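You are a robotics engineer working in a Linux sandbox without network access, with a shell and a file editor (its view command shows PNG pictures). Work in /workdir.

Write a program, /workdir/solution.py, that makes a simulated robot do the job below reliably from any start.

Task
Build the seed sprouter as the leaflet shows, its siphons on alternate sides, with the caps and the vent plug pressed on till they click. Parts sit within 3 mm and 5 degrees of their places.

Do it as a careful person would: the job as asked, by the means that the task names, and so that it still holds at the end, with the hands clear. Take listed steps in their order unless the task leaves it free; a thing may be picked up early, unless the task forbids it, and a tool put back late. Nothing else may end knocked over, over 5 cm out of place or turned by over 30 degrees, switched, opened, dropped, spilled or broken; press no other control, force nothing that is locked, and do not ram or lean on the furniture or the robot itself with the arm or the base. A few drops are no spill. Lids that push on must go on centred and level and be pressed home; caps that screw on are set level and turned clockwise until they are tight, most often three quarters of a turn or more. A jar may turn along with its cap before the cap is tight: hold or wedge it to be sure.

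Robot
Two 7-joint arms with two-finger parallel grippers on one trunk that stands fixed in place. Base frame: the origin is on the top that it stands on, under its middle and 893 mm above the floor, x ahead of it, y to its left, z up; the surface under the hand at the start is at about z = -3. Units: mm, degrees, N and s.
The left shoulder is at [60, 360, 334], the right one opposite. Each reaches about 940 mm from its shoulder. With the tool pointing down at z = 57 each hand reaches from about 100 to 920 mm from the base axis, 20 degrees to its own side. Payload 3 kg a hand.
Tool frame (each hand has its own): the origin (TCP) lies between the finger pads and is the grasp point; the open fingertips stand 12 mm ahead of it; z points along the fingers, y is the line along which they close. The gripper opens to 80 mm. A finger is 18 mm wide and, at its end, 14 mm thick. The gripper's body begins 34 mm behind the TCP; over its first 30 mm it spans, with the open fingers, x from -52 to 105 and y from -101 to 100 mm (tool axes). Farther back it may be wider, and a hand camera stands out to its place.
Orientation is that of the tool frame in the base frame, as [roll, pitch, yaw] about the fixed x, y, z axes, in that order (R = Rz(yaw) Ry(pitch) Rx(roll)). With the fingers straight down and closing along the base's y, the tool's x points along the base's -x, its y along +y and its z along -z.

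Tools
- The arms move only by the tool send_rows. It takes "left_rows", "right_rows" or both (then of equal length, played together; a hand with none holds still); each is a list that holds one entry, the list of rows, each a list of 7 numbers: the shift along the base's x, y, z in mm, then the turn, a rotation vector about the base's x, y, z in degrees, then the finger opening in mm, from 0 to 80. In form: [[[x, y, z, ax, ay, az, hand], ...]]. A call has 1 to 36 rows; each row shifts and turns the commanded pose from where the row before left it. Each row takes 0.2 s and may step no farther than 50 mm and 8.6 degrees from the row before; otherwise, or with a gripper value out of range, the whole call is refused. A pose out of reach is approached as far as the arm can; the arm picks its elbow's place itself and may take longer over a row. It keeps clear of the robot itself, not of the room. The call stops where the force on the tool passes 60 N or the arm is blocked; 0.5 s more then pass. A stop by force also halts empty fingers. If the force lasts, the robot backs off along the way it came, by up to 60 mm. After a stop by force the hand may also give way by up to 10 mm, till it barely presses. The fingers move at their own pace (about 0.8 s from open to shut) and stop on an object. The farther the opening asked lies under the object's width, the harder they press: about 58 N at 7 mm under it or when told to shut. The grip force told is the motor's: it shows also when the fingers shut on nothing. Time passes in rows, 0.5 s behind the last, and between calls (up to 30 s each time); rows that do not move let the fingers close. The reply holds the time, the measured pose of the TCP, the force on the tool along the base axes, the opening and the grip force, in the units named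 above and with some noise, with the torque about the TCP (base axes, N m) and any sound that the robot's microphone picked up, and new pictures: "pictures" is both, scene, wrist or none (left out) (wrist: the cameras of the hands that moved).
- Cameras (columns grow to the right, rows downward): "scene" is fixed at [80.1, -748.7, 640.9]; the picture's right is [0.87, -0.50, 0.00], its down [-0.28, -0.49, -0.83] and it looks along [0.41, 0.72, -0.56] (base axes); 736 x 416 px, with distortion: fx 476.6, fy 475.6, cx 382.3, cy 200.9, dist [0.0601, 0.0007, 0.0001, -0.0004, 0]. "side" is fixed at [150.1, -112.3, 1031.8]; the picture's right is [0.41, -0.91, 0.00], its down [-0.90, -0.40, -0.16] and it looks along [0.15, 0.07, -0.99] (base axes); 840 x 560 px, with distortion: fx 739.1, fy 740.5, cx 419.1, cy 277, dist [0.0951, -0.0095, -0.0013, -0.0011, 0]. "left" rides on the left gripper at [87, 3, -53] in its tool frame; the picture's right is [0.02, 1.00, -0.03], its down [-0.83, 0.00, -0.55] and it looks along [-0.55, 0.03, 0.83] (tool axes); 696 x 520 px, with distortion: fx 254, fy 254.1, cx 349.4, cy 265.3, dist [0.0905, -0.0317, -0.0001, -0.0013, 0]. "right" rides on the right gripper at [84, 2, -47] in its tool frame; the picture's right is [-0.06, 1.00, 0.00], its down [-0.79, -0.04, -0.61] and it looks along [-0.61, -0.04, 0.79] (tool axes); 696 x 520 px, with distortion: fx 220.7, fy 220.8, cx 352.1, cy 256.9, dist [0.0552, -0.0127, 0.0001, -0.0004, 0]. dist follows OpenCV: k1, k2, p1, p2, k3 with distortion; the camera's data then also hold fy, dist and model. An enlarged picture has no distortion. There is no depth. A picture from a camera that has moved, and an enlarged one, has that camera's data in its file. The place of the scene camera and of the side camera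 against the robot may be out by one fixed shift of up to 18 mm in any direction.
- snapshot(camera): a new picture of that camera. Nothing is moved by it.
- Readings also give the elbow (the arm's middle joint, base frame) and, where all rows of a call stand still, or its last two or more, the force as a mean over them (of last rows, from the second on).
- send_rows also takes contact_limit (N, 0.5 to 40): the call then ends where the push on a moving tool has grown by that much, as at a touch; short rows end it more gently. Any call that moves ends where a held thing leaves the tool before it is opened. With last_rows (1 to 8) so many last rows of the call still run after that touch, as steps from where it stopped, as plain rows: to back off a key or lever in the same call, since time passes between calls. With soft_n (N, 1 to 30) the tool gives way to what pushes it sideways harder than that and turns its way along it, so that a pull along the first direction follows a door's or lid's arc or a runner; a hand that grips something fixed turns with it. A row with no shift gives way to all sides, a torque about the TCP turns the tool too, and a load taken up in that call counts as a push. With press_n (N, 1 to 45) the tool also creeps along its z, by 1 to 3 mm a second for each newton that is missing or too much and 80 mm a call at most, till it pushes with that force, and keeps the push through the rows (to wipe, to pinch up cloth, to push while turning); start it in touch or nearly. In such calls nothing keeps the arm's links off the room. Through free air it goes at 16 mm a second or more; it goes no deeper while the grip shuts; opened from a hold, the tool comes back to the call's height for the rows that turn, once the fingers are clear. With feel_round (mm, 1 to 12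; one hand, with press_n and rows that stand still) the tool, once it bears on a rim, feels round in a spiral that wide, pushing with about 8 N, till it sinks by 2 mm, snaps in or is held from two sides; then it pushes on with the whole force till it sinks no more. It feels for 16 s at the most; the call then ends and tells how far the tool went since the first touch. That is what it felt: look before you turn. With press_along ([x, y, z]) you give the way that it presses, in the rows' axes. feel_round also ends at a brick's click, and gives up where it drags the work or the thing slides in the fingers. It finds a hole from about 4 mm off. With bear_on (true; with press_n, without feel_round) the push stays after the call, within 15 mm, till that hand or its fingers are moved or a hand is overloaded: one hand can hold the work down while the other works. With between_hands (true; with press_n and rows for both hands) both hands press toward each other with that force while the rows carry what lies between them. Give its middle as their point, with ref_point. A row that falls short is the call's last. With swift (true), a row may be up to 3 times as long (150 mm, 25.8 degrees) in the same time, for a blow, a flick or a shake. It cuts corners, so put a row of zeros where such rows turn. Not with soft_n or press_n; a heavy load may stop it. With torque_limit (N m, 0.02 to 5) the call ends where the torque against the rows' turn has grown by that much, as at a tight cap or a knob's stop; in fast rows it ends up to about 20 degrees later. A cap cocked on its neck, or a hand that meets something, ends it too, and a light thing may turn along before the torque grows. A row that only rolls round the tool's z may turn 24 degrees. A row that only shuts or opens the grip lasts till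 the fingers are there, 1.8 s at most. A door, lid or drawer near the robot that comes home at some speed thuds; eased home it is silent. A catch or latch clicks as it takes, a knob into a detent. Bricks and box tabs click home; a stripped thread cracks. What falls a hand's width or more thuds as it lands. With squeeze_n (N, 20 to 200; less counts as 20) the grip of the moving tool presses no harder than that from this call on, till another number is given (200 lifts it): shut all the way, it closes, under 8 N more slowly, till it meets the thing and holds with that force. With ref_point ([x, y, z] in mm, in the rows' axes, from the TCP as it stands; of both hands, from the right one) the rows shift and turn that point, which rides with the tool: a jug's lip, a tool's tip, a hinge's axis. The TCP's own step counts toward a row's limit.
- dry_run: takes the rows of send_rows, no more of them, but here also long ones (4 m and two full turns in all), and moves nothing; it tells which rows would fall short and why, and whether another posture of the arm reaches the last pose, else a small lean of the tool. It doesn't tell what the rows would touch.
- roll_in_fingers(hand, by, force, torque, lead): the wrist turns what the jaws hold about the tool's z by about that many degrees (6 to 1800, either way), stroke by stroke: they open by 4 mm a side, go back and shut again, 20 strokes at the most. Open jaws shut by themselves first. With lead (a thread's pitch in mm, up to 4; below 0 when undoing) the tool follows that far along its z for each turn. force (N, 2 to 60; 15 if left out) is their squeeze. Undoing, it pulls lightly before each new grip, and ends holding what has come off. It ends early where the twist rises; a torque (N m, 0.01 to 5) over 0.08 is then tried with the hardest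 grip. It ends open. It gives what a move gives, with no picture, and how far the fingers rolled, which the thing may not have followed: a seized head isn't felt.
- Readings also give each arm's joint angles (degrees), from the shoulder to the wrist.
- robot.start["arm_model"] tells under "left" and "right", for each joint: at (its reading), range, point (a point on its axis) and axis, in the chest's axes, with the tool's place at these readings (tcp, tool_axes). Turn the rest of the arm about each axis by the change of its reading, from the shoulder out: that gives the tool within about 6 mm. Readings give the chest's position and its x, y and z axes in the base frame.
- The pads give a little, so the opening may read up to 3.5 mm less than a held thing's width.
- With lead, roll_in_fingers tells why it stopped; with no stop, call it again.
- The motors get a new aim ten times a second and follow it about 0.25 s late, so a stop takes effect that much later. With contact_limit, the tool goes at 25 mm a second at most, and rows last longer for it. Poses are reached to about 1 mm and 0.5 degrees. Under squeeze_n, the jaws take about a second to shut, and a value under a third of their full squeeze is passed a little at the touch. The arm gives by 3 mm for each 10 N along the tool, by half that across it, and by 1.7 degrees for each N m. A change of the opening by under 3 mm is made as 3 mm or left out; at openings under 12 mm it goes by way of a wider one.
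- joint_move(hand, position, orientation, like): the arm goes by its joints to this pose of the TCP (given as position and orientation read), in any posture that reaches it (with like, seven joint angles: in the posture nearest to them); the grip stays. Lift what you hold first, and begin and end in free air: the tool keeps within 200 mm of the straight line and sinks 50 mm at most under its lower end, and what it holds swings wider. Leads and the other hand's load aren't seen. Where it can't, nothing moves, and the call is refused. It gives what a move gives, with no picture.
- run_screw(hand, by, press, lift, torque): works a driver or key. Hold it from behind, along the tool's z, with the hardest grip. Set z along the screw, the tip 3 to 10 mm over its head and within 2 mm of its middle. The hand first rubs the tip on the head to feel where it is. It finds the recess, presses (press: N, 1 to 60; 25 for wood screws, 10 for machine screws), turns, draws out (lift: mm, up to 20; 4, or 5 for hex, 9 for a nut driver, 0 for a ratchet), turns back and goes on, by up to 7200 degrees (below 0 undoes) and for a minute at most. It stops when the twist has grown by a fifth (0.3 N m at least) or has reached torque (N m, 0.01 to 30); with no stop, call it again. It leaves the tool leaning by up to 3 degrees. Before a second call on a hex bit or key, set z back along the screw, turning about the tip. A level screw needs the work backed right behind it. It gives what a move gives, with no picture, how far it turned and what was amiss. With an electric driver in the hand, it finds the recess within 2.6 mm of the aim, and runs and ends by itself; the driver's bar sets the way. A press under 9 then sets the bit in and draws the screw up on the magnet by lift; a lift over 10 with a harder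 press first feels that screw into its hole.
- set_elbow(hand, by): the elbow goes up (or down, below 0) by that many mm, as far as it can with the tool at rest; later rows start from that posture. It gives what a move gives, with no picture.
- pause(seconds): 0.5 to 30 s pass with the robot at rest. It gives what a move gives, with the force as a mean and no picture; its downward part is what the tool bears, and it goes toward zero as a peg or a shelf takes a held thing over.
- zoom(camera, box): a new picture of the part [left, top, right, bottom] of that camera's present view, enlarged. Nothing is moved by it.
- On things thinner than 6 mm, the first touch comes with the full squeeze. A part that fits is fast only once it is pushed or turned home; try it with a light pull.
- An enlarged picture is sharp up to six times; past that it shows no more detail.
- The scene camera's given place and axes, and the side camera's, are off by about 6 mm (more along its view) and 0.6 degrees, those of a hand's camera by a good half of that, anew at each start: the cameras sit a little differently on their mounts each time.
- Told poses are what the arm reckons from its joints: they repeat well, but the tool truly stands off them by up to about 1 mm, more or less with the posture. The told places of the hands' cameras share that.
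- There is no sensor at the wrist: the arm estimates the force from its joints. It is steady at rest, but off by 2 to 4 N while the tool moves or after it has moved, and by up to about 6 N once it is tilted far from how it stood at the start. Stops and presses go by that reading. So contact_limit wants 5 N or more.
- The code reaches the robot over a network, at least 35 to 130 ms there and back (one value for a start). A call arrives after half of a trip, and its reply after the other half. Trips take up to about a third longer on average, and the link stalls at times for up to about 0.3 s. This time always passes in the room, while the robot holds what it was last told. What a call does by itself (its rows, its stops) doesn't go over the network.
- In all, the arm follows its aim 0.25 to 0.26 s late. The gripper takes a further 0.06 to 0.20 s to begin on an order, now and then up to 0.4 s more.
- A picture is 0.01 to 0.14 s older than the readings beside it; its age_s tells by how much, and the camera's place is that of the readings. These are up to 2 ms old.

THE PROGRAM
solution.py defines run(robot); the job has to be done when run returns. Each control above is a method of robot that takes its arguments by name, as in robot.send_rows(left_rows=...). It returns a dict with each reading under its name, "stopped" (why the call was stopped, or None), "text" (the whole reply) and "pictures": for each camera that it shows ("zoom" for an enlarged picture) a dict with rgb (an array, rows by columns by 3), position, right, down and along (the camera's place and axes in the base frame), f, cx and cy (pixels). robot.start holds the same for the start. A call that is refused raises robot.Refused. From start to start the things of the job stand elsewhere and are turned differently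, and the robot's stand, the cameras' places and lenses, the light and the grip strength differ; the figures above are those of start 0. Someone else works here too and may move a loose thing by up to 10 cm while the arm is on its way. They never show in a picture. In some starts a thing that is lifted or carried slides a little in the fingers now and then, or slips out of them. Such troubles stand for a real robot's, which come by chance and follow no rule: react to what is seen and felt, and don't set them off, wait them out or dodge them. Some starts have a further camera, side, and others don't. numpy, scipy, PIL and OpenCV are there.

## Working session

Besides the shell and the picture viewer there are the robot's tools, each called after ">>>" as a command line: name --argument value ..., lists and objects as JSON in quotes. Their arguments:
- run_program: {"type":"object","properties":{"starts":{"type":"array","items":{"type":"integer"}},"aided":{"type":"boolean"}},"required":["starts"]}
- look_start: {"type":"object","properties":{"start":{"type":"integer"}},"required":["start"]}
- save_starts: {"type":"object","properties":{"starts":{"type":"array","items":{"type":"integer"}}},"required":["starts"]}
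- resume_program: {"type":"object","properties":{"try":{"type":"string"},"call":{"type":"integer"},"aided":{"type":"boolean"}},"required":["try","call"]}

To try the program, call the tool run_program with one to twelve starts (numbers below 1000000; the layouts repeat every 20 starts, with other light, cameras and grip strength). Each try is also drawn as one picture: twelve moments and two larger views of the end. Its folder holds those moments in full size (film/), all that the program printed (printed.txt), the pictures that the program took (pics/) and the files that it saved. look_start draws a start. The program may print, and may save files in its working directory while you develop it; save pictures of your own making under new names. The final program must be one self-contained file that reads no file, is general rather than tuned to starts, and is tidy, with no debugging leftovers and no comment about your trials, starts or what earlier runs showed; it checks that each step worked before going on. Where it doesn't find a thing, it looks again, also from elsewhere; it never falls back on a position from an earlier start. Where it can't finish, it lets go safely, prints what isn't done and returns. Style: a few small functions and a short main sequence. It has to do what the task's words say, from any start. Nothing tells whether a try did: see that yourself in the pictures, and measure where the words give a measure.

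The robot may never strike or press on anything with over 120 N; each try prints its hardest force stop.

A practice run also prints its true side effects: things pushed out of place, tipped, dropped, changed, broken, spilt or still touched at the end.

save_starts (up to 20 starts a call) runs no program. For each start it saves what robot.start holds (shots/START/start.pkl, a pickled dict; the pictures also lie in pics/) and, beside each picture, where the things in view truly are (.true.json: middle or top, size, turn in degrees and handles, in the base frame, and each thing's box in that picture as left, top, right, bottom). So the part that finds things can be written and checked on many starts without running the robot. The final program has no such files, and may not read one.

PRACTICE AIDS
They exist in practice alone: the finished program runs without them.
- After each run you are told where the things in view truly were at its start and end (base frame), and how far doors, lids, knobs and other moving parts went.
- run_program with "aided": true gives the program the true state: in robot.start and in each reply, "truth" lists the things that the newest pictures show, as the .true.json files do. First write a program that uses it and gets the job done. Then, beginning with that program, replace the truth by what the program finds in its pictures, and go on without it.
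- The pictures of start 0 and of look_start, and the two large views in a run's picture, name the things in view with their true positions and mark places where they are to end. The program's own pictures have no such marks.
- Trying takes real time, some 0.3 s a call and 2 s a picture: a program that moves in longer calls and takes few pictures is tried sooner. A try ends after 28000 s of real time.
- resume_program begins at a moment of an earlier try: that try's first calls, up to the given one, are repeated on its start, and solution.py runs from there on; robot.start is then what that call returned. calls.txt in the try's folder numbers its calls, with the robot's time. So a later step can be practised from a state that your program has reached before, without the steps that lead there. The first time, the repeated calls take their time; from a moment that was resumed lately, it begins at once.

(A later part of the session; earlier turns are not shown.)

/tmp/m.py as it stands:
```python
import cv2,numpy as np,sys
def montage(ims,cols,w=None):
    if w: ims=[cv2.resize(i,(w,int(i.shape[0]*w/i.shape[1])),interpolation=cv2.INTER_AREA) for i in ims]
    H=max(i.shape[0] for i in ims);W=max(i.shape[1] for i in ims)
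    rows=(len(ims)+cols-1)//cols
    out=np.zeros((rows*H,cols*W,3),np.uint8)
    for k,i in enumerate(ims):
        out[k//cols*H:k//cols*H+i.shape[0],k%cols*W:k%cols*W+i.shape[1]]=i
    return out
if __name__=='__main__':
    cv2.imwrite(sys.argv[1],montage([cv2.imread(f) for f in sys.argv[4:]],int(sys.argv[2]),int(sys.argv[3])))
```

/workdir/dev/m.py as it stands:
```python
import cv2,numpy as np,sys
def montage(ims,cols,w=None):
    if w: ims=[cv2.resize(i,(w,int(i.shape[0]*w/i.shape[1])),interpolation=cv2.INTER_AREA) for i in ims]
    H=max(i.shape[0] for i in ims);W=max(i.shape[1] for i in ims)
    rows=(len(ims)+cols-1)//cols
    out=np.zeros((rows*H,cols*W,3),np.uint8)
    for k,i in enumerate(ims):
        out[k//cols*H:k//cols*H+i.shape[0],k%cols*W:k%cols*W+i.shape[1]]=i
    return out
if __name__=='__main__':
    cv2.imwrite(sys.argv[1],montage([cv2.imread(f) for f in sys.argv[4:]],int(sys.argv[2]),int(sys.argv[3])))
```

>>> run_program --starts '[0,1,2,4,6,9]'

```text
start 0: the program ran to its end; ended at 58 s after 42 calls; force stops 0; side effects: none; picture: runs/008_start0/film.png
truly, at the start (base frame, mm): sprouting tier middle [425.0, -354.0, 24.0], turned 74.0 degrees; sprouting tier middle [393.0, -183.0, 24.0], turned -159.0 degrees; sprouting tier middle [316.0, 273.0, 24.0], turned 95.0 degrees; sprouter lid middle [346.0, 120.0, 19.0], turned -173.0 degrees; siphon cap middle [231.0, 124.0, 14.0], turned 105.0 degrees; siphon cap middle [226.0, 91.0, 14.0], turned 44.0 degrees; siphon cap middle [284.0, -218.0, 14.0], turned -168.0 degrees; vent plug middle [323.0, -354.0, 17.0], turned 9.0 degrees; sprouter leaflet middle [565.0, -15.0, 124.0], turned -81.0 degrees
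truly, at the end (base frame, mm): sprouting tier middle [425.0, -354.0, 24.0], turned 74.0 degrees; sprouting tier middle [393.0, -183.0, 24.0], turned -159.0 degrees; sprouting tier middle [316.0, 273.0, 24.0], turned 95.0 degrees; sprouter lid middle [346.0, 120.0, 19.0], turned -173.0 degrees; siphon cap middle [231.0, 124.0, 14.0], turned 105.0 degrees; siphon cap middle [226.0, 91.0, 14.0], turned 44.0 degrees; siphon cap middle [284.0, -218.0, 14.0], turned -168.0 degrees; vent plug middle [323.0, -354.0, 17.0], turned 9.0 degrees; misting bottle trigger middle [188.0, 492.0, 182.0], turned to -0.0 degrees (shut 0.0, open 20.0); misting bottle middle [158.0, 492.0, 112.0], turned 179.0 degrees
truly, parts that move: misting bottle trigger turns from 0 (shut) to 20 (open) degrees: -0 at the start, -0 to -0 on the way, -0 at the end
left go [589.3 207.3 400. ] err [-0.2 -0.1  0.9] [0. 0. 0.] F [ 0.7 -1.3 -1.1] q [ 9.600e+00 -1.900e+00  6.400e+00  1.105e+02  1.000e-01  7.120e+01
  1.610e+01] w 79.9
right go [ 623.2 -310.2  400. ] err [-0.7 -0.3  0.3] [-0.   0.1 -0. ] F [ 0.  -0.4  0.7] q [  4.8   0.6   0.2 107.6   0.   71.8   4.9] w 79.9
left go [450 450 400] err [-0.2 -0.1 -0.8] [0. 0. 0.] F [ 0.3 -0.7 -2. ] q [ -1.9 -28.9  -9.5 137.2  -4.8  71.4  -8.6] w 79.9
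right go [ 450 -450  400] err [ 0.1  0.9 -0.5] [ 0.  -0.1  0. ] F [ 0.3  0.  -0.8] q [ -2.8 -28.8  -8.6 137.   -4.4  71.6  -9.1] w 79.9
left go [420 200 340] err [ 0.3 -0.9 -0.7] [-0.25  0.1   0.06] F [ 1.8 -0.5 -2.1] q [ 10.4  -6.9   8.  123.5  10.5  95.   16. ] w 79.9
left go [400  60 300] err [0.9 0.7 0.4] [-0.1  -0.4   0.08] F [ 0.9 -0.1  0.3] q [ 16.7 -19.2  26.  144.4   2.5  45.9  40.2] w 79.9
left go [430 -20 300] err [0.1 0.3 0.7] [ 0.   0.  -0.2] F [0.  0.7 1.1] q [ 13.3  -0.9  29.6 124.4  12.4  57.4  81.2] w 79.9
left go [430 170 300] err [-0.5 -1.   0.4] [0.09 0.03 0.  ] F [-1.5 -1.3 -1.4] q [ 13.5 -17.   15.6 140.   -2.3  63.8 -40.7] w 79.9
left go [420  50 330] err [0.1 0.6 0. ] [-0.24  0.16  0.49] F [0.7 0.4 1.1] q [ 22.7 -21.7  24.7 148.4 -52.1  36.6 -83.7] w 79.9
left go [ 400 -100  330] err [-0.5 -0.7 -0.1] [-0.2   0.25 -0.04] F [ 2.3  1.8 -0.7] q [ 32.7  26.8  34.4  85.1 -27.4 103.9 -20.7] w 79.9
left go [450 450 400] err [ 0.6  0.4 -0.3] [ 0.3  0.3 -0.1] F [-0.1 -0.5 -0.9] q [ -9.4 -28.5  -3.3 137.1  -1.2  71.1 -11.7] w 79.9
right go [ 420 -200  340] err [-0.1 -0.5 -0.1] [ 0.08  0.1  -0.05] F [ 1.7 -0.2  0.5] q [  9.3  -7.1   8.8 123.6  10.6  95.1  15.7] w 79.9
right go [400 -60 300] err [1.2 0.  0.3] [ 0.1  -0.1   0.02] F [-0.1  0.1  0.7] q [ 15.7 -19.3  27.1 144.4   2.8  45.6  40.1] w 79.9
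right go [430  20 300] err [-0.9  0.6  0.4] [-0.  0.  0.] F [ 0.4 -0.5  0.2] q [ 12.3  -0.9  30.7 124.5  12.5  57.3  81.1] w 79.9
right go [ 430 -170  300] err [-1.  -0.4  0.1] [-0.25  0.19 -0.12] F [ 0.2 -0.1  0.8] q [ 12.7 -17.4  16.3 140.4  -2.   63.5 -41.2] w 79.9
right go [420 -50 330] err [-0.6  0.2 -0.6] [ 0.23  0.06 -0.19] F [-0.8 -0.4  1.4] q [ 22.  -21.7  25.5 148.3 -51.6  36.6 -83.6] w 79.9
right go [400 100 330] err [-0.8  0.2  0.1] [0.4  0.08 0.35] F [ 0.3 -0.8  1.8] q [ 32.1  27.2  35.3  84.9 -27.7 104.4 -20.3] w 79.9
right go [ 450 -450  400] err [-0.2 -0.5  0. ] [-0.3  0.1 -0.1] F [ 0.3  0.5 -0.1] q [-10.5 -28.5  -2.3 137.1  -0.8  71.4 -12.4] w 79.9

start 1: the program ran to its end; ended at 54 s after 42 calls; force stops 0; side effects: none; picture: runs/008_start1/film.png
truly, at the start (base frame, mm): sprouting tier middle [411.0, 169.0, 17.0], turned -82.0 degrees; sprouting tier middle [431.0, 329.0, 17.0], turned 73.0 degrees; sprouting tier middle [368.0, -132.0, 17.0], turned 86.0 degrees; sprouter lid middle [345.0, -268.0, 12.0], turned 178.0 degrees; siphon cap middle [304.0, 231.0, 7.0], turned 39.0 degrees; siphon cap middle [293.0, 187.0, 7.0], turned 126.0 degrees; siphon cap middle [227.0, -118.0, 7.0], turned 8.0 degrees; vent plug middle [211.0, -251.0, 11.0], turned -99.0 degrees; sprouter leaflet middle [594.0, 19.0, 119.0], turned -98.0 degrees; misting bottle middle [355.0, 602.0, 105.0], turned 161.0 degrees; drip dish middle [363.0, 30.0, 23.0], turned -99.0 degrees; sprouter kit board middle [334.0, 35.0, 0.0], turned -99.0 degrees
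truly, at the end (base frame, mm): sprouting tier middle [411.0, 169.0, 17.0], turned -82.0 degrees; sprouting tier middle [431.0, 329.0, 17.0], turned 73.0 degrees; sprouting tier middle [368.0, -132.0, 17.0], turned 86.0 degrees; sprouter lid middle [345.0, -268.0, 12.0], turned 178.0 degrees; siphon cap middle [304.0, 231.0, 7.0], turned 39.0 degrees; siphon cap middle [293.0, 187.0, 7.0], turned 126.0 degrees; siphon cap middle [227.0, -118.0, 7.0], turned 8.0 degrees; vent plug middle [211.0, -251.0, 11.0], turned -99.0 degrees; misting bottle middle [355.0, 602.0, 105.0], turned 161.0 degrees
truly, parts that move: misting bottle trigger turns from 0 (shut) to 20 (open) degrees: -0 at the start, -0 to -0 on the way, -0 at the end
left go [549.3 319.9 400. ] err [-0.7  0.1  0.1] [-0.1  0.1  0. ] F [-0.5 -0.8 -0.5] q [ 5.000e+00 -1.230e+01 -3.000e-01  1.222e+02 -1.000e-01  7.010e+01
  4.800e+00] w 80.0
right go [ 597.9 -220.4  400. ] err [-0.5 -0.2  0.1] [0. 0. 0.] F [ 0.9  0.4 -1.2] q [ 9.900e+00 -1.100e+00  4.700e+00  1.097e+02  1.000e-01  7.120e+01
  1.450e+01] w 80.0
left go [450 450 400] err [ 0.3  0.7 -0.1] [0.2 0.  0. ] F [-0.1  0.2 -0.4] q [ -1.8 -28.8  -9.6 136.9  -4.8  71.6  -8.8] w 80.0
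right go [ 450 -450  400] err [-0.1  0.3 -0.1] [0. 0. 0.] F [ 2.1 -0.4  0.7] q [ -1.3 -29.  -10.  137.1  -5.   71.5  -8.4] w 80.0
left go [420 200 340] err [ 0.7 -1.1 -0.2] [ 0.08 -0.1   0.25] F [ 1.4 -1.4 -0.2] q [ 10.4  -6.8   8.  123.3  10.6  95.2  15.7] w 80.0
left go [400  60 300] err [ 0.2  0.6 -0.3] [-0.1  -0.   -0.32] F [-1.8  1.6 -1.2] q [ 16.7 -19.4  26.1 144.7   2.3  45.4  41. ] w 80.0
left go [430 -20 300] err [-0.2 -0.8  0.1] [-0.21 -0.21 -0.15] F [ 0.5  1.  -1.1] q [ 13.4  -0.6  29.5 124.2  12.2  57.6  81.4] w 80.0
left go [430 170 300] err [-0.2  0.2 -0.8] [0.32 0.01 0.38] F [-0.1  0.7 -0.6] q [ 13.5 -17.1  15.5 140.3  -2.2  63.5 -41.3] w 80.0
left go [420  50 330] err [-0.1 -0.3  0.8] [-0.16  0.48  0.13] F [-2.9  1.3 -1.9] q [ 22.6 -21.7  25.  148.2 -52.1  36.9 -83.1] w 80.0
left go [ 400 -100  330] err [ 0.1  0.5 -0.9] [ 0.1  0.  -0.2] F [-1.3 -0.6 -1.6] q [ 32.3  26.7  34.6  85.4 -27.1 103.5 -20.8] w 80.0
left go [450 450 400] err [ 0.1 -0.2  0.9] [ 0.2 -0.1 -0.3] F [ 0.3 -0.2 -1.1] q [ -9.7 -28.3  -2.8 136.7  -1.3  71.8 -11.5] w 80.0
right go [ 420 -200  340] err [-0.1  0.  -0.4] [ 0.08 -0.    0.05] F [-0.1 -1.5  0.5] q [ 10.8  -7.    7.4 123.5  10.6  95.1  16. ] w 80.0
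right go [400 -60 300] err [ 0.2 -0.8  0.4] [ 0.2  -0.1   0.23] F [ 1.5 -1.4  0.7] q [ 17.1 -19.3  25.7 144.5   2.1  45.8  40.9] w 80.0
right go [430  20 300] err [ 0.2 -0.1  0.1] [ 0.14  0.   -0.12] F [1.5 0.4 0.8] q [ 13.9  -0.8  29.  124.3  12.2  57.4  81.1] w 80.0
right go [ 430 -170  300] err [ 0.5 -0.1  0.4] [-0.03 -0.09 -0.18] F [ 1.5  0.5 -1.7] q [ 13.8 -16.9  15.2 139.9  -2.6  63.9 -40.8] w 80.0
right go [420 -50 330] err [-1.6  0.1 -0.1] [ 0.42 -0.07 -0.08] F [-0.6  1.1  1. ] q [ 23.3 -21.6  24.5 148.2 -51.6  37.4 -83.7] w 80.0
right go [400 100 330] err [ 0.4  0.4 -0.4] [ 0.2   0.33 -0.02] F [-0.4 -1.1  2.2] q [ 32.9  26.8  34.1  85.1 -27.4 103.7 -20.9] w 80.0
right go [ 450 -450  400] err [-0.3  0.1 -0.1] [-0.2  0.2 -0. ] F [-0.1 -0.1  1.5] q [ -8.8 -28.7  -3.6 137.2  -1.5  71.3 -11.6] w 80.0

start 2: the program ran to its end; ended at 57 s after 42 calls; force stops 0; side effects: none; picture: runs/008_start2/film.png
truly, at the start (base frame, mm): sprouting tier middle [346.0, -332.0, 17.0], turned 179.0 degrees; sprouting tier middle [394.0, 84.0, 17.0], turned -76.0 degrees; sprouting tier middle [422.0, 224.0, 17.0], turned 17.0 degrees; sprouter lid middle [355.0, -194.0, 12.0], turned 8.0 degrees; siphon cap middle [273.0, 172.0, 8.0], turned -169.0 degrees; siphon cap middle [262.0, 114.0, 8.0], turned 81.0 degrees; siphon cap middle [210.0, -214.0, 8.0], turned -146.0 degrees; vent plug middle [214.0, -345.0, 12.0], turned 102.0 degrees; sprouter leaflet middle [598.0, -100.0, 119.0], turned -97.0 degrees; drip dish middle [352.0, -55.0, 24.0], turned -96.0 degrees
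truly, at the end (base frame, mm): sprouting tier middle [346.0, -332.0, 17.0], turned 179.0 degrees; sprouting tier middle [394.0, 84.0, 17.0], turned -76.0 degrees; sprouting tier middle [422.0, 224.0, 17.0], turned 17.0 degrees; sprouter lid middle [355.0, -194.0, 12.0], turned 8.0 degrees; siphon cap middle [273.0, 172.0, 8.0], turned -169.0 degrees; siphon cap middle [262.0, 114.0, 8.0], turned 81.0 degrees; siphon cap middle [210.0, -214.0, 8.0], turned -146.0 degrees; vent plug middle [214.0, -345.0, 12.0], turned 102.0 degrees
truly, parts that move: misting bottle trigger turns from 0 (shut) to 20 (open) degrees: -0 at the start, -0 to -0 on the way, -0 at the end
left go [655.7 122.8 400. ] err [-0.3  0.  -0.2] [0. 0. 0.] F [-0.7  1.6 -2.2] q [18.2 14.8  4.1 89.1 -1.1 76.2 22.4] w 80.1
right go [ 563.2 -340.5  400. ] err [-0.7 -0.1  0.2] [ 0.   0.1 -0. ] F [0.1 1.2 0. ] q [ 2.000e+00 -1.020e+01  2.000e-01  1.201e+02  1.000e-01  7.000e+01
  2.400e+00] w 80.1
left go [450 450 400] err [ 1.7 -0.7 -0.3] [0. 0. 0.] F [-1.2  0.6 -0.8] q [  2.  -29.  -12.7 136.7  -6.5  71.7  -7.1] w 80.1
right go [ 450 -450  400] err [ 0.6  0.3 -0.7] [-0.1  0.1 -0.1] F [-0.7  0.4 -0.2] q [ -3.8 -28.8  -7.9 137.2  -3.7  71.1  -9.3] w 80.1
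left go [420 200 340] err [-0.6  2.   0.3] [ 0.17 -0.    0.09] F [-0.3  2.   0.2] q [ 14.   -7.2   4.2 123.7  10.3  95.1  15.8] w 80.1
left go [400  60 300] err [ 0.3 -0.3  0.9] [ 0.  -0.1 -0.3] F [-1.2  1.5 -1.8] q [ 20.1 -18.8  22.8 144.5   0.7  45.6  42.1] w 80.1
left go [430 -20 300] err [-0.3 -0.8  0.3] [-0.35  0.21 -0.08] F [-1.8  1.4 -1.5] q [ 17.2  -0.7  25.8 124.3  11.8  57.3  81.6] w 80.1
left go [430 170 300] err [ 0.2  0.3 -0.1] [-0.19 -0.07  0.1 ] F [-1.2 -1.5 -0.7] q [ 16.5 -16.6  12.7 139.9  -3.5  64.  -39.9] w 80.1
left go [420  50 330] err [ 0.  -0.6  0.4] [0.12 0.12 0.14] F [-0.2  1.8 -2. ] q [ 25.5 -21.2  22.1 148.1 -53.1  37.5 -82.6] w 80.1
left go [ 400 -100  330] err [-0.1  0.   0.9] [-0.   -0.17 -0.01] F [-0.9  3.6 -0.8] q [ 34.6  26.   31.6  85.3 -26.  103.4 -21.9] w 80.1
left go [450 450 400] err [-0.7  1.2 -0.3] [ 0.2  0.1 -0.1] F [-1.1  1.5 -1.7] q [ -5.4 -28.8  -6.7 137.1  -3.2  71.4 -10.2] w 80.1
right go [ 420 -200  340] err [-0.5  0.6  0.3] [ 0.25 -0.1   0.04] F [ 0.4 -1.5  2.4] q [  8.4  -7.   10.  123.4  10.7  95.3  15.9] w 80.1
right go [400 -60 300] err [-0.2  0.3 -0.4] [ 0.1  -0.2   0.12] F [-0.9  0.7  0. ] q [ 14.9 -19.6  28.  144.6   3.3  45.6  40. ] w 80.1
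right go [430  20 300] err [ 0.7  0.1 -0.5] [-0.14 -0.14  0.2 ] F [0.6 0.3 0.5] q [ 11.3  -0.7  31.5 124.4  12.6  57.2  81. ] w 80.1
right go [ 430 -170  300] err [ 0.1 -0.1  1. ] [-0.06  0.13 -0.52] F [-0.9  1.4  0.9] q [ 11.8 -17.2  17.1 140.1  -1.9  63.7 -41.6] w 80.1
right go [420 -50 330] err [ 0.7 -0.1  0.7] [0.  0.  0.2] F [-1.4  0.7 -1.2] q [ 21.2 -21.8  26.1 148.1 -50.9  36.6 -83.9] w 80.1
right go [400 100 330] err [-0.1  0.5 -1. ] [0.   0.17 0.09] F [-2.1  0.8  0.3] q [ 30.   27.6  37.9  85.1 -28.6 104.2 -19.9] w 80.1
right go [ 450 -450  400] err [-0.5 -0.1  1.2] [-0.4 -0.2  0.1] F [-0.2  0.5 -0.9] q [-10.9 -28.4  -1.9 136.7  -0.6  71.9 -12.3] w 80.1

start 4: the program ran to its end; ended at 58 s after 42 calls; force stops 0; side effects: none; picture: runs/008_start4/film.png
truly, at the start (base frame, mm): sprouting tier middle [404.0, 180.0, 23.0], turned 90.0 degrees; sprouting tier middle [360.0, -135.0, 23.0], turned -80.0 degrees; sprouting tier middle [431.0, 321.0, 23.0], turned -90.0 degrees; sprouter lid middle [325.0, -285.0, 18.0], turned -102.0 degrees; siphon cap middle [286.0, 225.0, 13.0], turned -23.0 degrees; siphon cap middle [287.0, 168.0, 13.0], turned -132.0 degrees; siphon cap middle [243.0, -119.0, 13.0], turned -86.0 degrees; vent plug middle [207.0, -254.0, 17.0], turned -99.0 degrees; misting bottle trigger middle [371.0, 591.0, 181.0], turned to -0.0 degrees (shut 0.0, open 20.0); sprouter leaflet middle [579.0, 13.0, 127.0], turned -99.0 degrees; misting bottle middle [342.0, 601.0, 111.0], turned 161.0 degrees; drip dish middle [356.0, 29.0, 29.0], turned -99.0 degrees; sprouter kit board middle [327.0, 33.0, 6.0], turned -99.0 degrees
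truly, at the end (base frame, mm): sprouting tier middle [404.0, 180.0, 23.0], turned 90.0 degrees; sprouting tier middle [360.0, -135.0, 23.0], turned -80.0 degrees; sprouting tier middle [431.0, 321.0, 23.0], turned -90.0 degrees; sprouter lid middle [325.0, -285.0, 18.0], turned -102.0 degrees; siphon cap middle [286.0, 225.0, 13.0], turned -23.0 degrees; siphon cap middle [287.0, 168.0, 13.0], turned -132.0 degrees; siphon cap middle [243.0, -119.0, 13.0], turned -86.0 degrees; vent plug middle [207.0, -254.0, 17.0], turned -99.0 degrees; misting bottle middle [342.0, 601.0, 111.0], turned 161.0 degrees
truly, parts that move: misting bottle trigger turns from 0 (shut) to 20 (open) degrees: -0 at the start, -0 to -0 on the way, -0 at the end
left go [444.1 503.9 400. ] err [-0.6 -0.3  0.1] [0. 0. 0.] F [-0.4 -0.6 -0.3] q [-20.5 -26.7   0.  135.6   0.   71.1 -20.5] w 80.1
right go [593.7 -70.1 400. ] err [-0.2 -0.3  0.9] [0. 0. 0.] F [-0.6  0.8  1.2] q [22.7  8.2  6.2 97.9 -0.9 73.7 29.1] w 80.1
left go [450 450 400] err [-0.3  0.3 -0.9] [-0.2  0.  -0. ] F [-0.1  0.2  1. ] q [-17.8 -28.5   4.1 137.1   1.9  71.4 -14.7] w 80.1
right go [ 450 -450  400] err [ 0.2  0.3 -0.9] [ 0.1  0.1 -0.1] F [0.2 1.7 0.4] q [  4.5 -29.5 -14.8 137.1  -7.6  71.6  -6.2] w 80.1
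left go [420 200 340] err [1.4 0.6 1.2] [ 0.17  0.1  -0.21] F [-0.7  0.2  1.4] q [ -5.5  -7.5  22.9 123.2  12.   95.5  14.3] w 80.1
left go [400  60 300] err [-0.3  0.4 -0.5] [-0.3  -0.4  -0.15] F [-0.8 -1.3  0.6] q [  0.  -23.3  42.5 144.2  12.4  46.9  33.2] w 80.1
left go [430 -20 300] err [-0.3  0.2 -0.1] [-0.14  0.42  0.07] F [-0.4  0.7  0.5] q [ -8.3  -1.4  51.1 124.7  12.8  57.   80.7] w 80.1
left go [430 170 300] err [-0.8  0.5  0. ] [ 0.01 -0.31  0.05] F [ 0.3 -0.7  1.1] q [ -4.3 -19.4  32.4 140.    3.9  64.2 -46.1] w 80.1
left go [420  50 330] err [-0.5 -0.1  0.1] [0.03 0.21 0.07] F [ 0.1 -1.4 -0.1] q [  6.4 -26.4  40.2 149.6 -41.5  31.1 -90.2] w 80.1
left go [ 400 -100  330] err [ 0.4 -0.5 -0.5] [-0.1   0.34  0.32] F [-0.8 -1.4  0.5] q [ 19.8  33.1  53.3  84.4 -35.8 107.8 -15.4] w 80.1
left go [450 450 400] err [0.7 0.3 0.2] [ 0.3  0.2 -0.1] F [ 0.3 -1.1 -0.4] q [-31.7 -29.6  15.7 136.9   8.5  71.9 -20.5] w 80.1
right go [ 420 -200  340] err [ 0.7 -0.9  0. ] [-0.  -0.   0.1] F [-1.9  0.9  1.8] q [ 16.4  -6.9   1.9 123.5  10.1  95.   16.4] w 80.1
right go [400 -60 300] err [0.9 0.2 0.5] [-0.  -0.3  0.3] F [-0.7  0.5  1.1] q [ 24.8 -18.1  18.2 144.3  -1.4  45.7  43.6] w 80.1
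right go [430  20 300] err [-0.7  0.1 -0.2] [ 0.49  0.21 -0.03] F [-1.4  0.1  1.9] q [ 22.4  -0.8  20.7 124.5  11.6  57.3  81.7] w 80.1
right go [ 430 -170  300] err [-0.7 -0.5  0. ] [ 0.03 -0.22 -0.27] F [-0.4  1.1  1.5] q [ 20.8 -16.5   8.5 140.   -4.6  64.2 -39.2] w 80.1
right go [420 -50 330] err [-0.5 -0.5  0.4] [-0.24  0.25 -0.18] F [ 2.7 -0.6  0.2] q [ 29.3 -20.8  18.5 148.1 -54.8  38.3 -81.4] w 80.1
right go [400 100 330] err [-0.5  0.1  0.6] [-0.   -0.17  0.21] F [0.  0.2 0.8] q [ 37.7  25.4  27.6  85.2 -24.5 103.  -22.6] w 80.1
right go [ 450 -450  400] err [ 0.5  0.8 -0.8] [0.2 0.1 0.1] F [-0.4  2.   1.6] q [ -2.1 -28.9  -9.2 137.1  -4.8  71.3  -8.5] w 80.1

start 6: the program ran to its end; ended at 58 s after 42 calls; force stops 0; side effects: none; picture: runs/008_start6/film.png
truly, at the start (base frame, mm): sprouting tier middle [338.0, -268.0, 18.0], turned 89.0 degrees; sprouting tier middle [376.0, 186.0, 18.0], turned -16.0 degrees; sprouting tier middle [358.0, 27.0, 18.0], turned 78.0 degrees; sprouter lid middle [320.0, -415.0, 13.0], turned -141.0 degrees; siphon cap middle [237.0, 101.0, 9.0], turned 0.0 degrees; siphon cap middle [233.0, 19.0, 9.0], turned 23.0 degrees; siphon cap middle [207.0, -283.0, 9.0], turned -96.0 degrees; vent plug middle [176.0, -390.0, 11.0], turned 115.0 degrees; sprouter leaflet middle [552.0, -138.0, 123.0], turned -96.0 degrees; drip dish middle [324.0, -116.0, 24.0], turned -95.0 degrees; sprouter kit board middle [295.0, -114.0, 1.0], turned -95.0 degrees
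truly, at the end (base frame, mm): sprouting tier middle [338.0, -268.0, 18.0], turned 89.0 degrees; sprouting tier middle [376.0, 186.0, 18.0], turned -16.0 degrees; sprouting tier middle [358.0, 27.0, 18.0], turned 78.0 degrees; sprouter lid middle [320.0, -415.0, 13.0], turned -141.0 degrees; siphon cap middle [237.0, 101.0, 9.0], turned 0.0 degrees; siphon cap middle [233.0, 19.0, 9.0], turned 23.0 degrees; siphon cap middle [207.0, -283.0, 9.0], turned -96.0 degrees; vent plug middle [176.0, -390.0, 11.0], turned 115.0 degrees; misting bottle middle [272.0, 454.0, 106.0], turned 165.0 degrees
truly, parts that move: misting bottle trigger turns from 0 (shut) to 20 (open) degrees: -0 at the start, -0 to -0 on the way, -0 at the end
left go [546.8  -1.7 400. ] err [-0.6  0.1  0.7] [-0.   0.1  0. ] F [0.4 0.4 0.4] q [31.5  8.1  5.5 98.2 -0.8 73.8 37.2] w 80.1
right go [ 488.  -482.1  400. ] err [-0.8  0.4  0.3] [0.  0.1 0. ] F [ 0.6 -0.8  0. ] q [-1.600e+01 -2.050e+01  1.000e-01  1.302e+02  0.000e+00  7.020e+01
 -1.590e+01] w 80.1
left go [450 450 400] err [ 0.4 -0.3 -0.7] [0.2 0.  0. ] F [ 0.5  0.3 -0.1] q [ 11.2 -30.5 -20.6 136.8 -10.6  72.3  -3.5] w 80.1
right go [ 450 -450  400] err [-0.1 -0.8 -1.5] [ 0.1 -0.   0. ] F [ 0.4 -1.2  0.7] q [-14.9 -28.5   1.6 137.3   0.7  71.  -13.8] w 80.1
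left go [420 200 340] err [ 1.2  0.4 -0.6] [-0.08 -0.2   0.25] F [ 0.6  0.2 -0.5] q [ 23.1  -6.6  -4.4 123.2   9.5  95.1  16.8] w 80.1
left go [400  60 300] err [-1.   0.  -0.2] [-0.   0.  -0.4] F [ 0.6 -1.1  0.2] q [ 30.8 -17.9  12.4 144.8  -4.3  45.5  46. ] w 80.1
left go [430 -20 300] err [ 0.9 -0.2  0. ] [ 0.07  0.21 -0.13] F [0.6 0.3 0. ] q [ 28.7  -0.7  14.2 124.5  12.1  57.   81.3] w 80.1
left go [430 170 300] err [-0.1  0.3 -0.1] [-0.03  0.09  0.12] F [-0.8 -1.   0.1] q [ 26.3 -16.4   3.3 140.1  -6.3  63.9 -37.6] w 80.1
left go [420  50 330] err [ 0.1  0.2 -0.8] [-0.14 -0.02  0.06] F [-2.1  0.3  1.8] q [ 34.4 -19.9  13.8 147.7 -56.4  40.1 -80.5] w 80.1
left go [ 400 -100  330] err [ 1.2 -0.7  0.7] [-0.1  -0.34 -0.12] F [-2.  -1.3 -0.2] q [ 41.7  24.9  22.4  85.  -23.  102.5 -24.1] w 80.1
left go [450 450 400] err [-0.6  0.   0.2] [ 0.1  0.2 -0.3] F [-0.7 -0.5  0.8] q [  4.6 -29.8 -15.  137.1  -7.6  71.8  -5.9] w 80.1
right go [ 420 -200  340] err [0.  0.2 0.4] [ 0.08 -0.2  -0.05] F [ 0.7 -1.2  0.6] q [ -2.4  -7.2  20.2 123.2  11.7  95.7  14.7] w 80.1
right go [400 -60 300] err [ 1.1 -0.5  0.9] [-0.1  -0.2   0.08] F [-0.3 -0.5  0.5] q [  3.2 -22.4  39.1 144.3  10.5  46.3  34.4] w 80.1
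right go [430  20 300] err [-0.2  0.8  0.3] [ 0.35 -0.07 -0.05] F [ 1.  -1.7  0.7] q [ -3.5  -0.8  46.5 124.1  12.2  57.6  81.2] w 80.1
right go [ 430 -170  300] err [ 0.1 -0.6  0. ] [-0.2  -0.24  0.15] F [ 1.5 -4.2  0.3] q [ -1.3 -18.7  29.5 140.    2.8  64.  -45. ] w 80.1
right go [420 -50 330] err [-0.1  0.7 -0.1] [ 0.02  0.1  -0.6 ] F [ 0.1 -4.2  0.9] q [  8.7 -25.4  38.  149.4 -43.5  31.7 -89.3] w 80.1
right go [400 100 330] err [ 0.1 -0.6 -0.7] [0.  0.  0.3] F [-1.  -2.3  0.9] q [ 21.   32.2  51.   84.5 -34.1 107.2 -15.8] w 80.1
right go [ 450 -450  400] err [ 1.3  2.1 -0.3] [-0.1 -0.2  0.1] F [ 0.5 -3.8 -0.6] q [-26.8 -28.9  12.  136.7   6.1  71.9 -18. ] w 80.1

start 9: the program ran to its end; ended at 59 s after 42 calls; force stops 0; side effects: none; picture: runs/008_start9/film.png
truly, at the start (base frame, mm): sprouting tier middle [416.0, 33.0, 20.0], turned 75.0 degrees; sprouting tier middle [357.0, -276.0, 20.0], turned -3.0 degrees; sprouting tier middle [439.0, 182.0, 20.0], turned 63.0 degrees; sprouter lid middle [297.0, -421.0, 15.0], turned 71.0 degrees; siphon cap middle [299.0, 97.0, 10.0], turned 87.0 degrees; siphon cap middle [289.0, 30.0, 10.0], turned -69.0 degrees; siphon cap middle [213.0, -245.0, 10.0], turned 7.0 degrees; vent plug middle [191.0, -369.0, 13.0], turned -99.0 degrees; sprouter leaflet middle [564.0, -220.0, 120.0], turned -100.0 degrees; misting bottle middle [362.0, 458.0, 108.0], turned 160.0 degrees; drip dish middle [359.0, -114.0, 26.0], turned -100.0 degrees
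truly, at the end (base frame, mm): sprouting tier middle [416.0, 33.0, 20.0], turned 75.0 degrees; sprouting tier middle [357.0, -276.0, 20.0], turned -3.0 degrees; sprouting tier middle [439.0, 182.0, 20.0], turned 63.0 degrees; sprouter lid middle [297.0, -421.0, 15.0], turned 71.0 degrees; siphon cap middle [299.0, 97.0, 10.0], turned 87.0 degrees; siphon cap middle [289.0, 30.0, 10.0], turned -69.0 degrees; siphon cap middle [213.0, -245.0, 10.0], turned 7.0 degrees; vent plug middle [191.0, -369.0, 13.0], turned -99.0 degrees; misting bottle middle [362.0, 458.0, 108.0], turned 160.0 degrees; sprouter leaflet middle [564.0, -220.0, 120.0], turned -100.0 degrees
truly, parts that move: misting bottle trigger turns from 0 (shut) to 20 (open) degrees: -0 at the start, -0 to -0 on the way, -0 at the end
left go [607.8 240.4 400. ] err [-0.5  0.1  0.1] [ 0.   0.1 -0. ] F [ 0.6 -0.8  0. ] q [  7.4  -0.2   4.9 108.6   0.   71.5  12.3] w 80.0
right go [ 575. -245.  400.] err [-0.2  0.1 -0.2] [0. 0. 0.] F [-1.1  0.7 -0.5] q [  6.3  -5.9   6.1 115.3   0.7  70.5  12.2] w 80.0
left go [450 450 400] err [ 1.1 -0.1 -0.2] [-0.  -0.1  0. ] F [ 1.2 -0.5  1.7] q [ -2.8 -28.6  -8.7 136.9  -4.4  71.5  -9. ] w 80.0
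right go [ 450 -450  400] err [ 0.6 -0.6 -0.4] [-0.1  0.1 -0. ] F [-0.9  1.6 -0.6] q [ -3.4 -28.7  -8.3 137.   -4.1  71.4  -9.3] w 80.0
left go [420 200 340] err [0.1 0.5 0.7] [-0.08  0.4   0.15] F [ 0.9 -0.5  0.3] q [  9.4  -7.3   8.8 123.6  10.5  94.9  15.7] w 80.0
left go [400  60 300] err [ 0.1 -0.6 -0.8] [ 0.  -0.5 -0.4] F [0.9 0.1 0.1] q [ 15.8 -19.2  27.  144.4   3.   45.9  40.5] w 80.0
left go [430 -20 300] err [ 0.5 -0.1  0.7] [-0.07  0.07  0.2 ] F [ 0.2 -1.3  0.4] q [ 12.4  -0.8  30.5 124.3  12.3  57.4  81. ] w 80.0
left go [430 170 300] err [-0.1  0.6  0.5] [0.19 0.07 0.1 ] F [-0.7 -2.2  0.5] q [ 12.7 -17.2  16.2 140.2  -2.   63.6 -41.2] w 80.0
left go [420  50 330] err [0.5 0.6 0. ] [-0.17  0.17  0.16] F [-0.8  0.7  2.6] q [ 22.  -21.8  25.3 148.3 -51.7  36.5 -83.7] w 80.0
left go [ 400 -100  330] err [-0.3 -0.2 -0.7] [-0.1  -0.08 -0.15] F [ 2.5 -1.  -0.4] q [ 32.   27.   35.2  85.1 -27.4 104.  -20.6] w 80.0
left go [450 450 400] err [-0.1  0.4  0.1] [ 0.2  0.  -0.1] F [ 0.6 -1.7  0.3] q [-10.5 -28.4  -2.2 136.9  -0.9  71.5 -12.1] w 80.0
right go [ 420 -200  340] err [-0.5  1.6  0.1] [ 0.34  0.   -0.22] F [ 0.8  1.3 -0.2] q [  8.9  -7.    9.6 123.3  10.6  95.3  16. ] w 80.0
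right go [400 -60 300] err [-0.3 -0.5 -0.3] [-0.  -0.   0.1] F [-0.9 -0.3 -0.2] q [ 15.2 -19.7  27.6 144.8   3.3  45.4  40. ] w 80.0
right go [430  20 300] err [0.1 0.5 0. ] [ 0.14 -0.14 -0.13] F [-0.8  0.4  1.1] q [ 11.5  -0.7  31.4 124.3  12.3  57.5  81. ] w 80.0
right go [ 430 -170  300] err [ 0.3 -0.4  0.2] [ 0.32 -0.01 -0.22] F [-0.9  1.6 -1.8] q [ 11.9 -17.   17.1 140.   -2.2  63.9 -41.1] w 80.0
right go [420 -50 330] err [-0.6  0.  -0.2] [ 0.25 -0.25 -0.12] F [-2.5 -0.6 -0.8] q [ 21.6 -21.9  25.8 148.3 -50.7  36.5 -84.4] w 80.0
right go [400 100 330] err [ 0.4  0.8 -0.1] [0.4  0.17 0.09] F [-0.1  0.7 -0.9] q [ 31.9  27.4  35.6  84.6 -28.  104.5 -20.4] w 80.0
right go [ 450 -450  400] err [-0.5  0.8 -0.9] [-0.2  0.3  0.1] F [-0.4  1.2  0.7] q [-11.  -28.8  -1.7 137.5  -0.6  71.  -12.3] w 80.0
```

```bash
cd /workdir; ls runs
```

```text
002_start1
003_start13
005_start13
006_start6
007_start6
008_start0
008_start1
008_start2
008_start4
008_start6
008_start9
```

```bash
cd /workdir; cat > dev/io_.py <<'E'
import json,glob,cv2,numpy as np
def load(p):
    p=p[:-4] if p.endswith('.png') else p
    c=json.load(open(p+'.json'))
    c={k:(np.array(v) if isinstance(v,list) else v) for k,v in c.items()}
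    c['rgb']=cv2.imread(p+'.png')[...,::-1].copy();return c
def pics(run,name): return [load(p) for p in sorted(glob.glob(f'{run}/pics/*_{name}.png'))]
E
cat > /tmp/cal.py <<'E'
import sys,time,itertools;sys.path.insert(0,'/workdir/dev')
from io_ import *
from scipy.spatial.transform import Rotation as Rot
from scipy.optimize import least_squares
def axes(c): return Rot.from_matrix(np.c_[c['right'],c['down'],c['along']]).as_matrix()
def calibrate(P):
    sift=cv2.SIFT_create(2500,contrastThreshold=0.02,enable_precise_upscale=True);F=[]
    for c in P:
        k,d=sift.detectAndCompute(cv2.cvtColor(c['rgb'],cv2.COLOR_RGB2GRAY),None)
        K=np.array([[c['f'],0,c['cx']+OFF],[0,c['fy'],c['cy']+OFF],[0,0,1]])
        u=cv2.undistortPointsIter(np.array([[p.pt] for p in k]),K,c['dist'],None,None,(3,30,1e-6))[:,0]
        r=np.c_[u,np.ones(len(u))];r/=np.linalg.norm(r,axis=1)[:,None]
        ok=r[:,2]>.6
        F.append((r[ok],np.sqrt(d/d.sum(1)[:,None])[ok]))
    I,J,A,B=[],[],[],[]
    for i,j in itertools.combinations(range(len(P)),2):
        for m,n in cv2.BFMatcher().knnMatch(F[i][1],F[j][1],k=2):
            if m.distance<.8*n.distance: I.append(i);J.append(j);A.append(F[i][0][m.queryIdx]);B.append(F[j][0][m.trainIdx])
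    I,J,A,B=map(np.array,(I,J,A,B));R=np.array([axes(c) for c in P]);C=np.array([c['position'] for c in P]);f=P[0]['f']
    n=len(P)
    def gaps(x):
        e=x[:6]+x[6:].reshape(n,6)
        Rr=R@Rot.from_rotvec(e[:,3:],degrees=True).as_matrix();Cc=C+np.einsum('nij,nj->ni',R,e[:,:3])
        a=np.einsum('nij,nj->ni',Rr[I],A);b=np.einsum('nij,nj->ni',Rr[J],B);t=Cc[J]-Cc[I]
        ta,tb=np.cross(t,a),np.cross(t,b)
        return f*np.sum(ta*b,1)/np.sqrt((ta**2).sum(1)+(tb**2).sum(1))
    sig=np.r_[[3]*3,[.4]*3,np.tile([S]*3+[S/6]*3,n)]
    x=np.zeros(6+6*n)
    for lim in (6,3,1.5,.8,.6,.5):
        w=np.maximum(0,1-(gaps(x)/lim/1.3)**2)
        s=least_squares(lambda x:np.r_[w*gaps(x)/(lim/2),x/sig],x);x=s.x
    cov=np.linalg.inv(s.jac.T@s.jac)
    g=gaps(x);ok=abs(g)<.5
    return x,np.sqrt(np.diag(cov))[:6],np.bincount(np.r_[I[ok],J[ok]],minlength=n),np.median(abs(g[abs(g)<1.5]))
np.set_printoptions(precision=2,suppress=True,linewidth=200)
OFF=0
for run in sorted(glob.glob('runs/008*')):
  for name in('left','right'):
    P=pics(run,name)[1:]
    for S in (.15,.4):
        t=time.time();x,sd,n,m=calibrate(P);print(run[-2:],name[0],x[:6],sd[:3],n,'%.2f'%m,'pv',x[6:].reshape(-1,6).std(0)[[0,1,2,3]],'%.1f'%(time.time()-t))
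E
python3 /tmp/cal.py;  python3 dev/m.py /tmp/z.png 3 500 $(ls runs/008_start9/pics/*right.png | tail -6) $(ls runs/008_start1/pics/*left.png | tail -6)
```

```text
t0 l [-1.44  0.21  3.63  0.06 -0.02  0.04] [0.11 0.1  0.38] [101 428 489 138 388 414] 0.15 pv [0.04 0.07 0.07 0.01] 1.2
t0 l [-1.43  0.22  3.34  0.08 -0.01  0.01] [0.22 0.23 0.82] [103 426 491 137 389 418] 0.15 pv [0.08 0.14 0.12 0.02] 1.3
t0 r [-0.56 -0.86 -0.22 -0.31  0.27  0.26] [0.14 0.15 0.38] [162 384 426 290 411 263] 0.17 pv [0.03 0.06 0.15 0.01] 1.2
t0 r [-0.69 -0.98  0.02 -0.33  0.3   0.15] [0.24 0.29 0.83] [166 384 428 289 416 267] 0.16 pv [0.09 0.09 0.31 0.04] 1.2
t1 l [-3.13  0.44 -2.56  0.1  -0.45  0.09] [0.12 0.16 0.41] [188 339 386 305 385 201] 0.17 pv [0.08 0.07 0.14 0.02] 1.1
t1 l [-3.02  0.53 -2.55  0.11 -0.46  0.1 ] [0.23 0.3  0.88] [191 338 387 306 387 201] 0.16 pv [0.15 0.12 0.22 0.03] 1.2
t1 r [ 1.07 -1.14 -0.54  0.01 -0.01 -0.18] [0.11 0.15 0.42] [ 99 370 387 130 361 373] 0.17 pv [0.1  0.05 0.1  0.01] 1.2
t1 r [ 0.97 -1.34 -0.45 -0.03  0.   -0.17] [0.23 0.28 0.91] [101 370 387 131 361 374] 0.17 pv [0.17 0.11 0.29 0.02] 1.3
t2 l [-1.22  2.68  3.57  0.01 -0.18 -0.47] [0.11 0.14 0.43] [117 373 455 198 441 364] 0.13 pv [0.02 0.02 0.06 0.01] 1.2
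t2 l [-1.2   2.71  3.38  0.02 -0.18 -0.44] [0.22 0.25 0.89] [120 374 457 200 441 364] 0.12 pv [0.08 0.12 0.18 0.02] 1.1
t2 r [-0.3  -1.18  1.99 -0.01 -0.05 -0.1 ] [0.13 0.14 0.4 ] [179 476 306 253 412 404] 0.16 pv [0.09 0.05 0.28 0.01] 1.1
t2 r [-0.64 -1.36  2.18 -0.04 -0.02 -0.12] [0.24 0.25 0.86] [178 476 309 254 414 405] 0.15 pv [0.13 0.06 0.49 0.02] 1.1
t4 l [-0.03  0.1   7.37 -0.06  0.16  0.02] [0.13 0.15 0.41] [155 382 426 235 335 245] 0.17 pv [0.07 0.05 0.17 0.01] 1.1
t4 l [-0.1   0.36  6.49 -0.03  0.17  0.05] [0.23 0.27 0.89] [156 380 427 236 335 246] 0.16 pv [0.12 0.13 0.3  0.02] 1.1
t4 r [ 2.08  1.07 -0.49  0.1   0.03 -0.3 ] [0.11 0.14 0.4 ] [129 279 343 109 243 289] 0.19 pv [0.13 0.05 0.14 0.01] 0.9
t4 r [ 1.99  0.94 -0.22  0.08  0.04 -0.27] [0.22 0.25 0.83] [129 280 347 112 247 291] 0.19 pv [0.22 0.16 0.25 0.02] 1.0
t6 l [ 0.06  3.26 -5.51  0.13  0.2   0.1 ] [0.11 0.12 0.41] [153 453 551 219 394 462] 0.15 pv [0.09 0.04 0.13 0.01] 1.3
t6 l [ 0.01  3.18 -5.14  0.13  0.21  0.05] [0.22 0.23 0.88] [154 452 553 221 398 460] 0.15 pv [0.15 0.07 0.18 0.02] 1.4
t6 r [-1.57  2.26  0.41 -0.12  0.33  0.3 ] [0.13 0.16 0.39] [112 271 218 185 231 133] 0.16 pv [0.04 0.04 0.09 0.01] 0.9
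t6 r [-1.52  2.05  0.2  -0.14  0.33  0.34] [0.23 0.28 0.86] [114 272 218 190 235 133] 0.16 pv [0.12 0.12 0.27 0.02] 1.0
t9 l [-2.62 -1.65 -2.73 -0.4  -0.12 -0.15] [0.14 0.18 0.48] [128 239 377 152 249 255] 0.15 pv [0.02 0.04 0.06 0.01] 1.0
t9 l [-2.59 -1.65 -2.04 -0.4  -0.13 -0.13] [0.24 0.31 0.91] [129 241 377 154 249 254] 0.15 pv [0.09 0.1  0.21 0.02] 1.0
t9 r [-3.44  1.36  0.5   0.21 -0.21  0.18] [0.13 0.15 0.42] [247 395 322 310 335 191] 0.15 pv [0.06 0.06 0.12 0.01] 1.1
t9 r [-3.43  1.31  0.69  0.19 -0.21  0.14] [0.24 0.26 0.92] [249 397 320 311 337 192] 0.15 pv [0.15 0.15 0.32 0.03] 1.2
```

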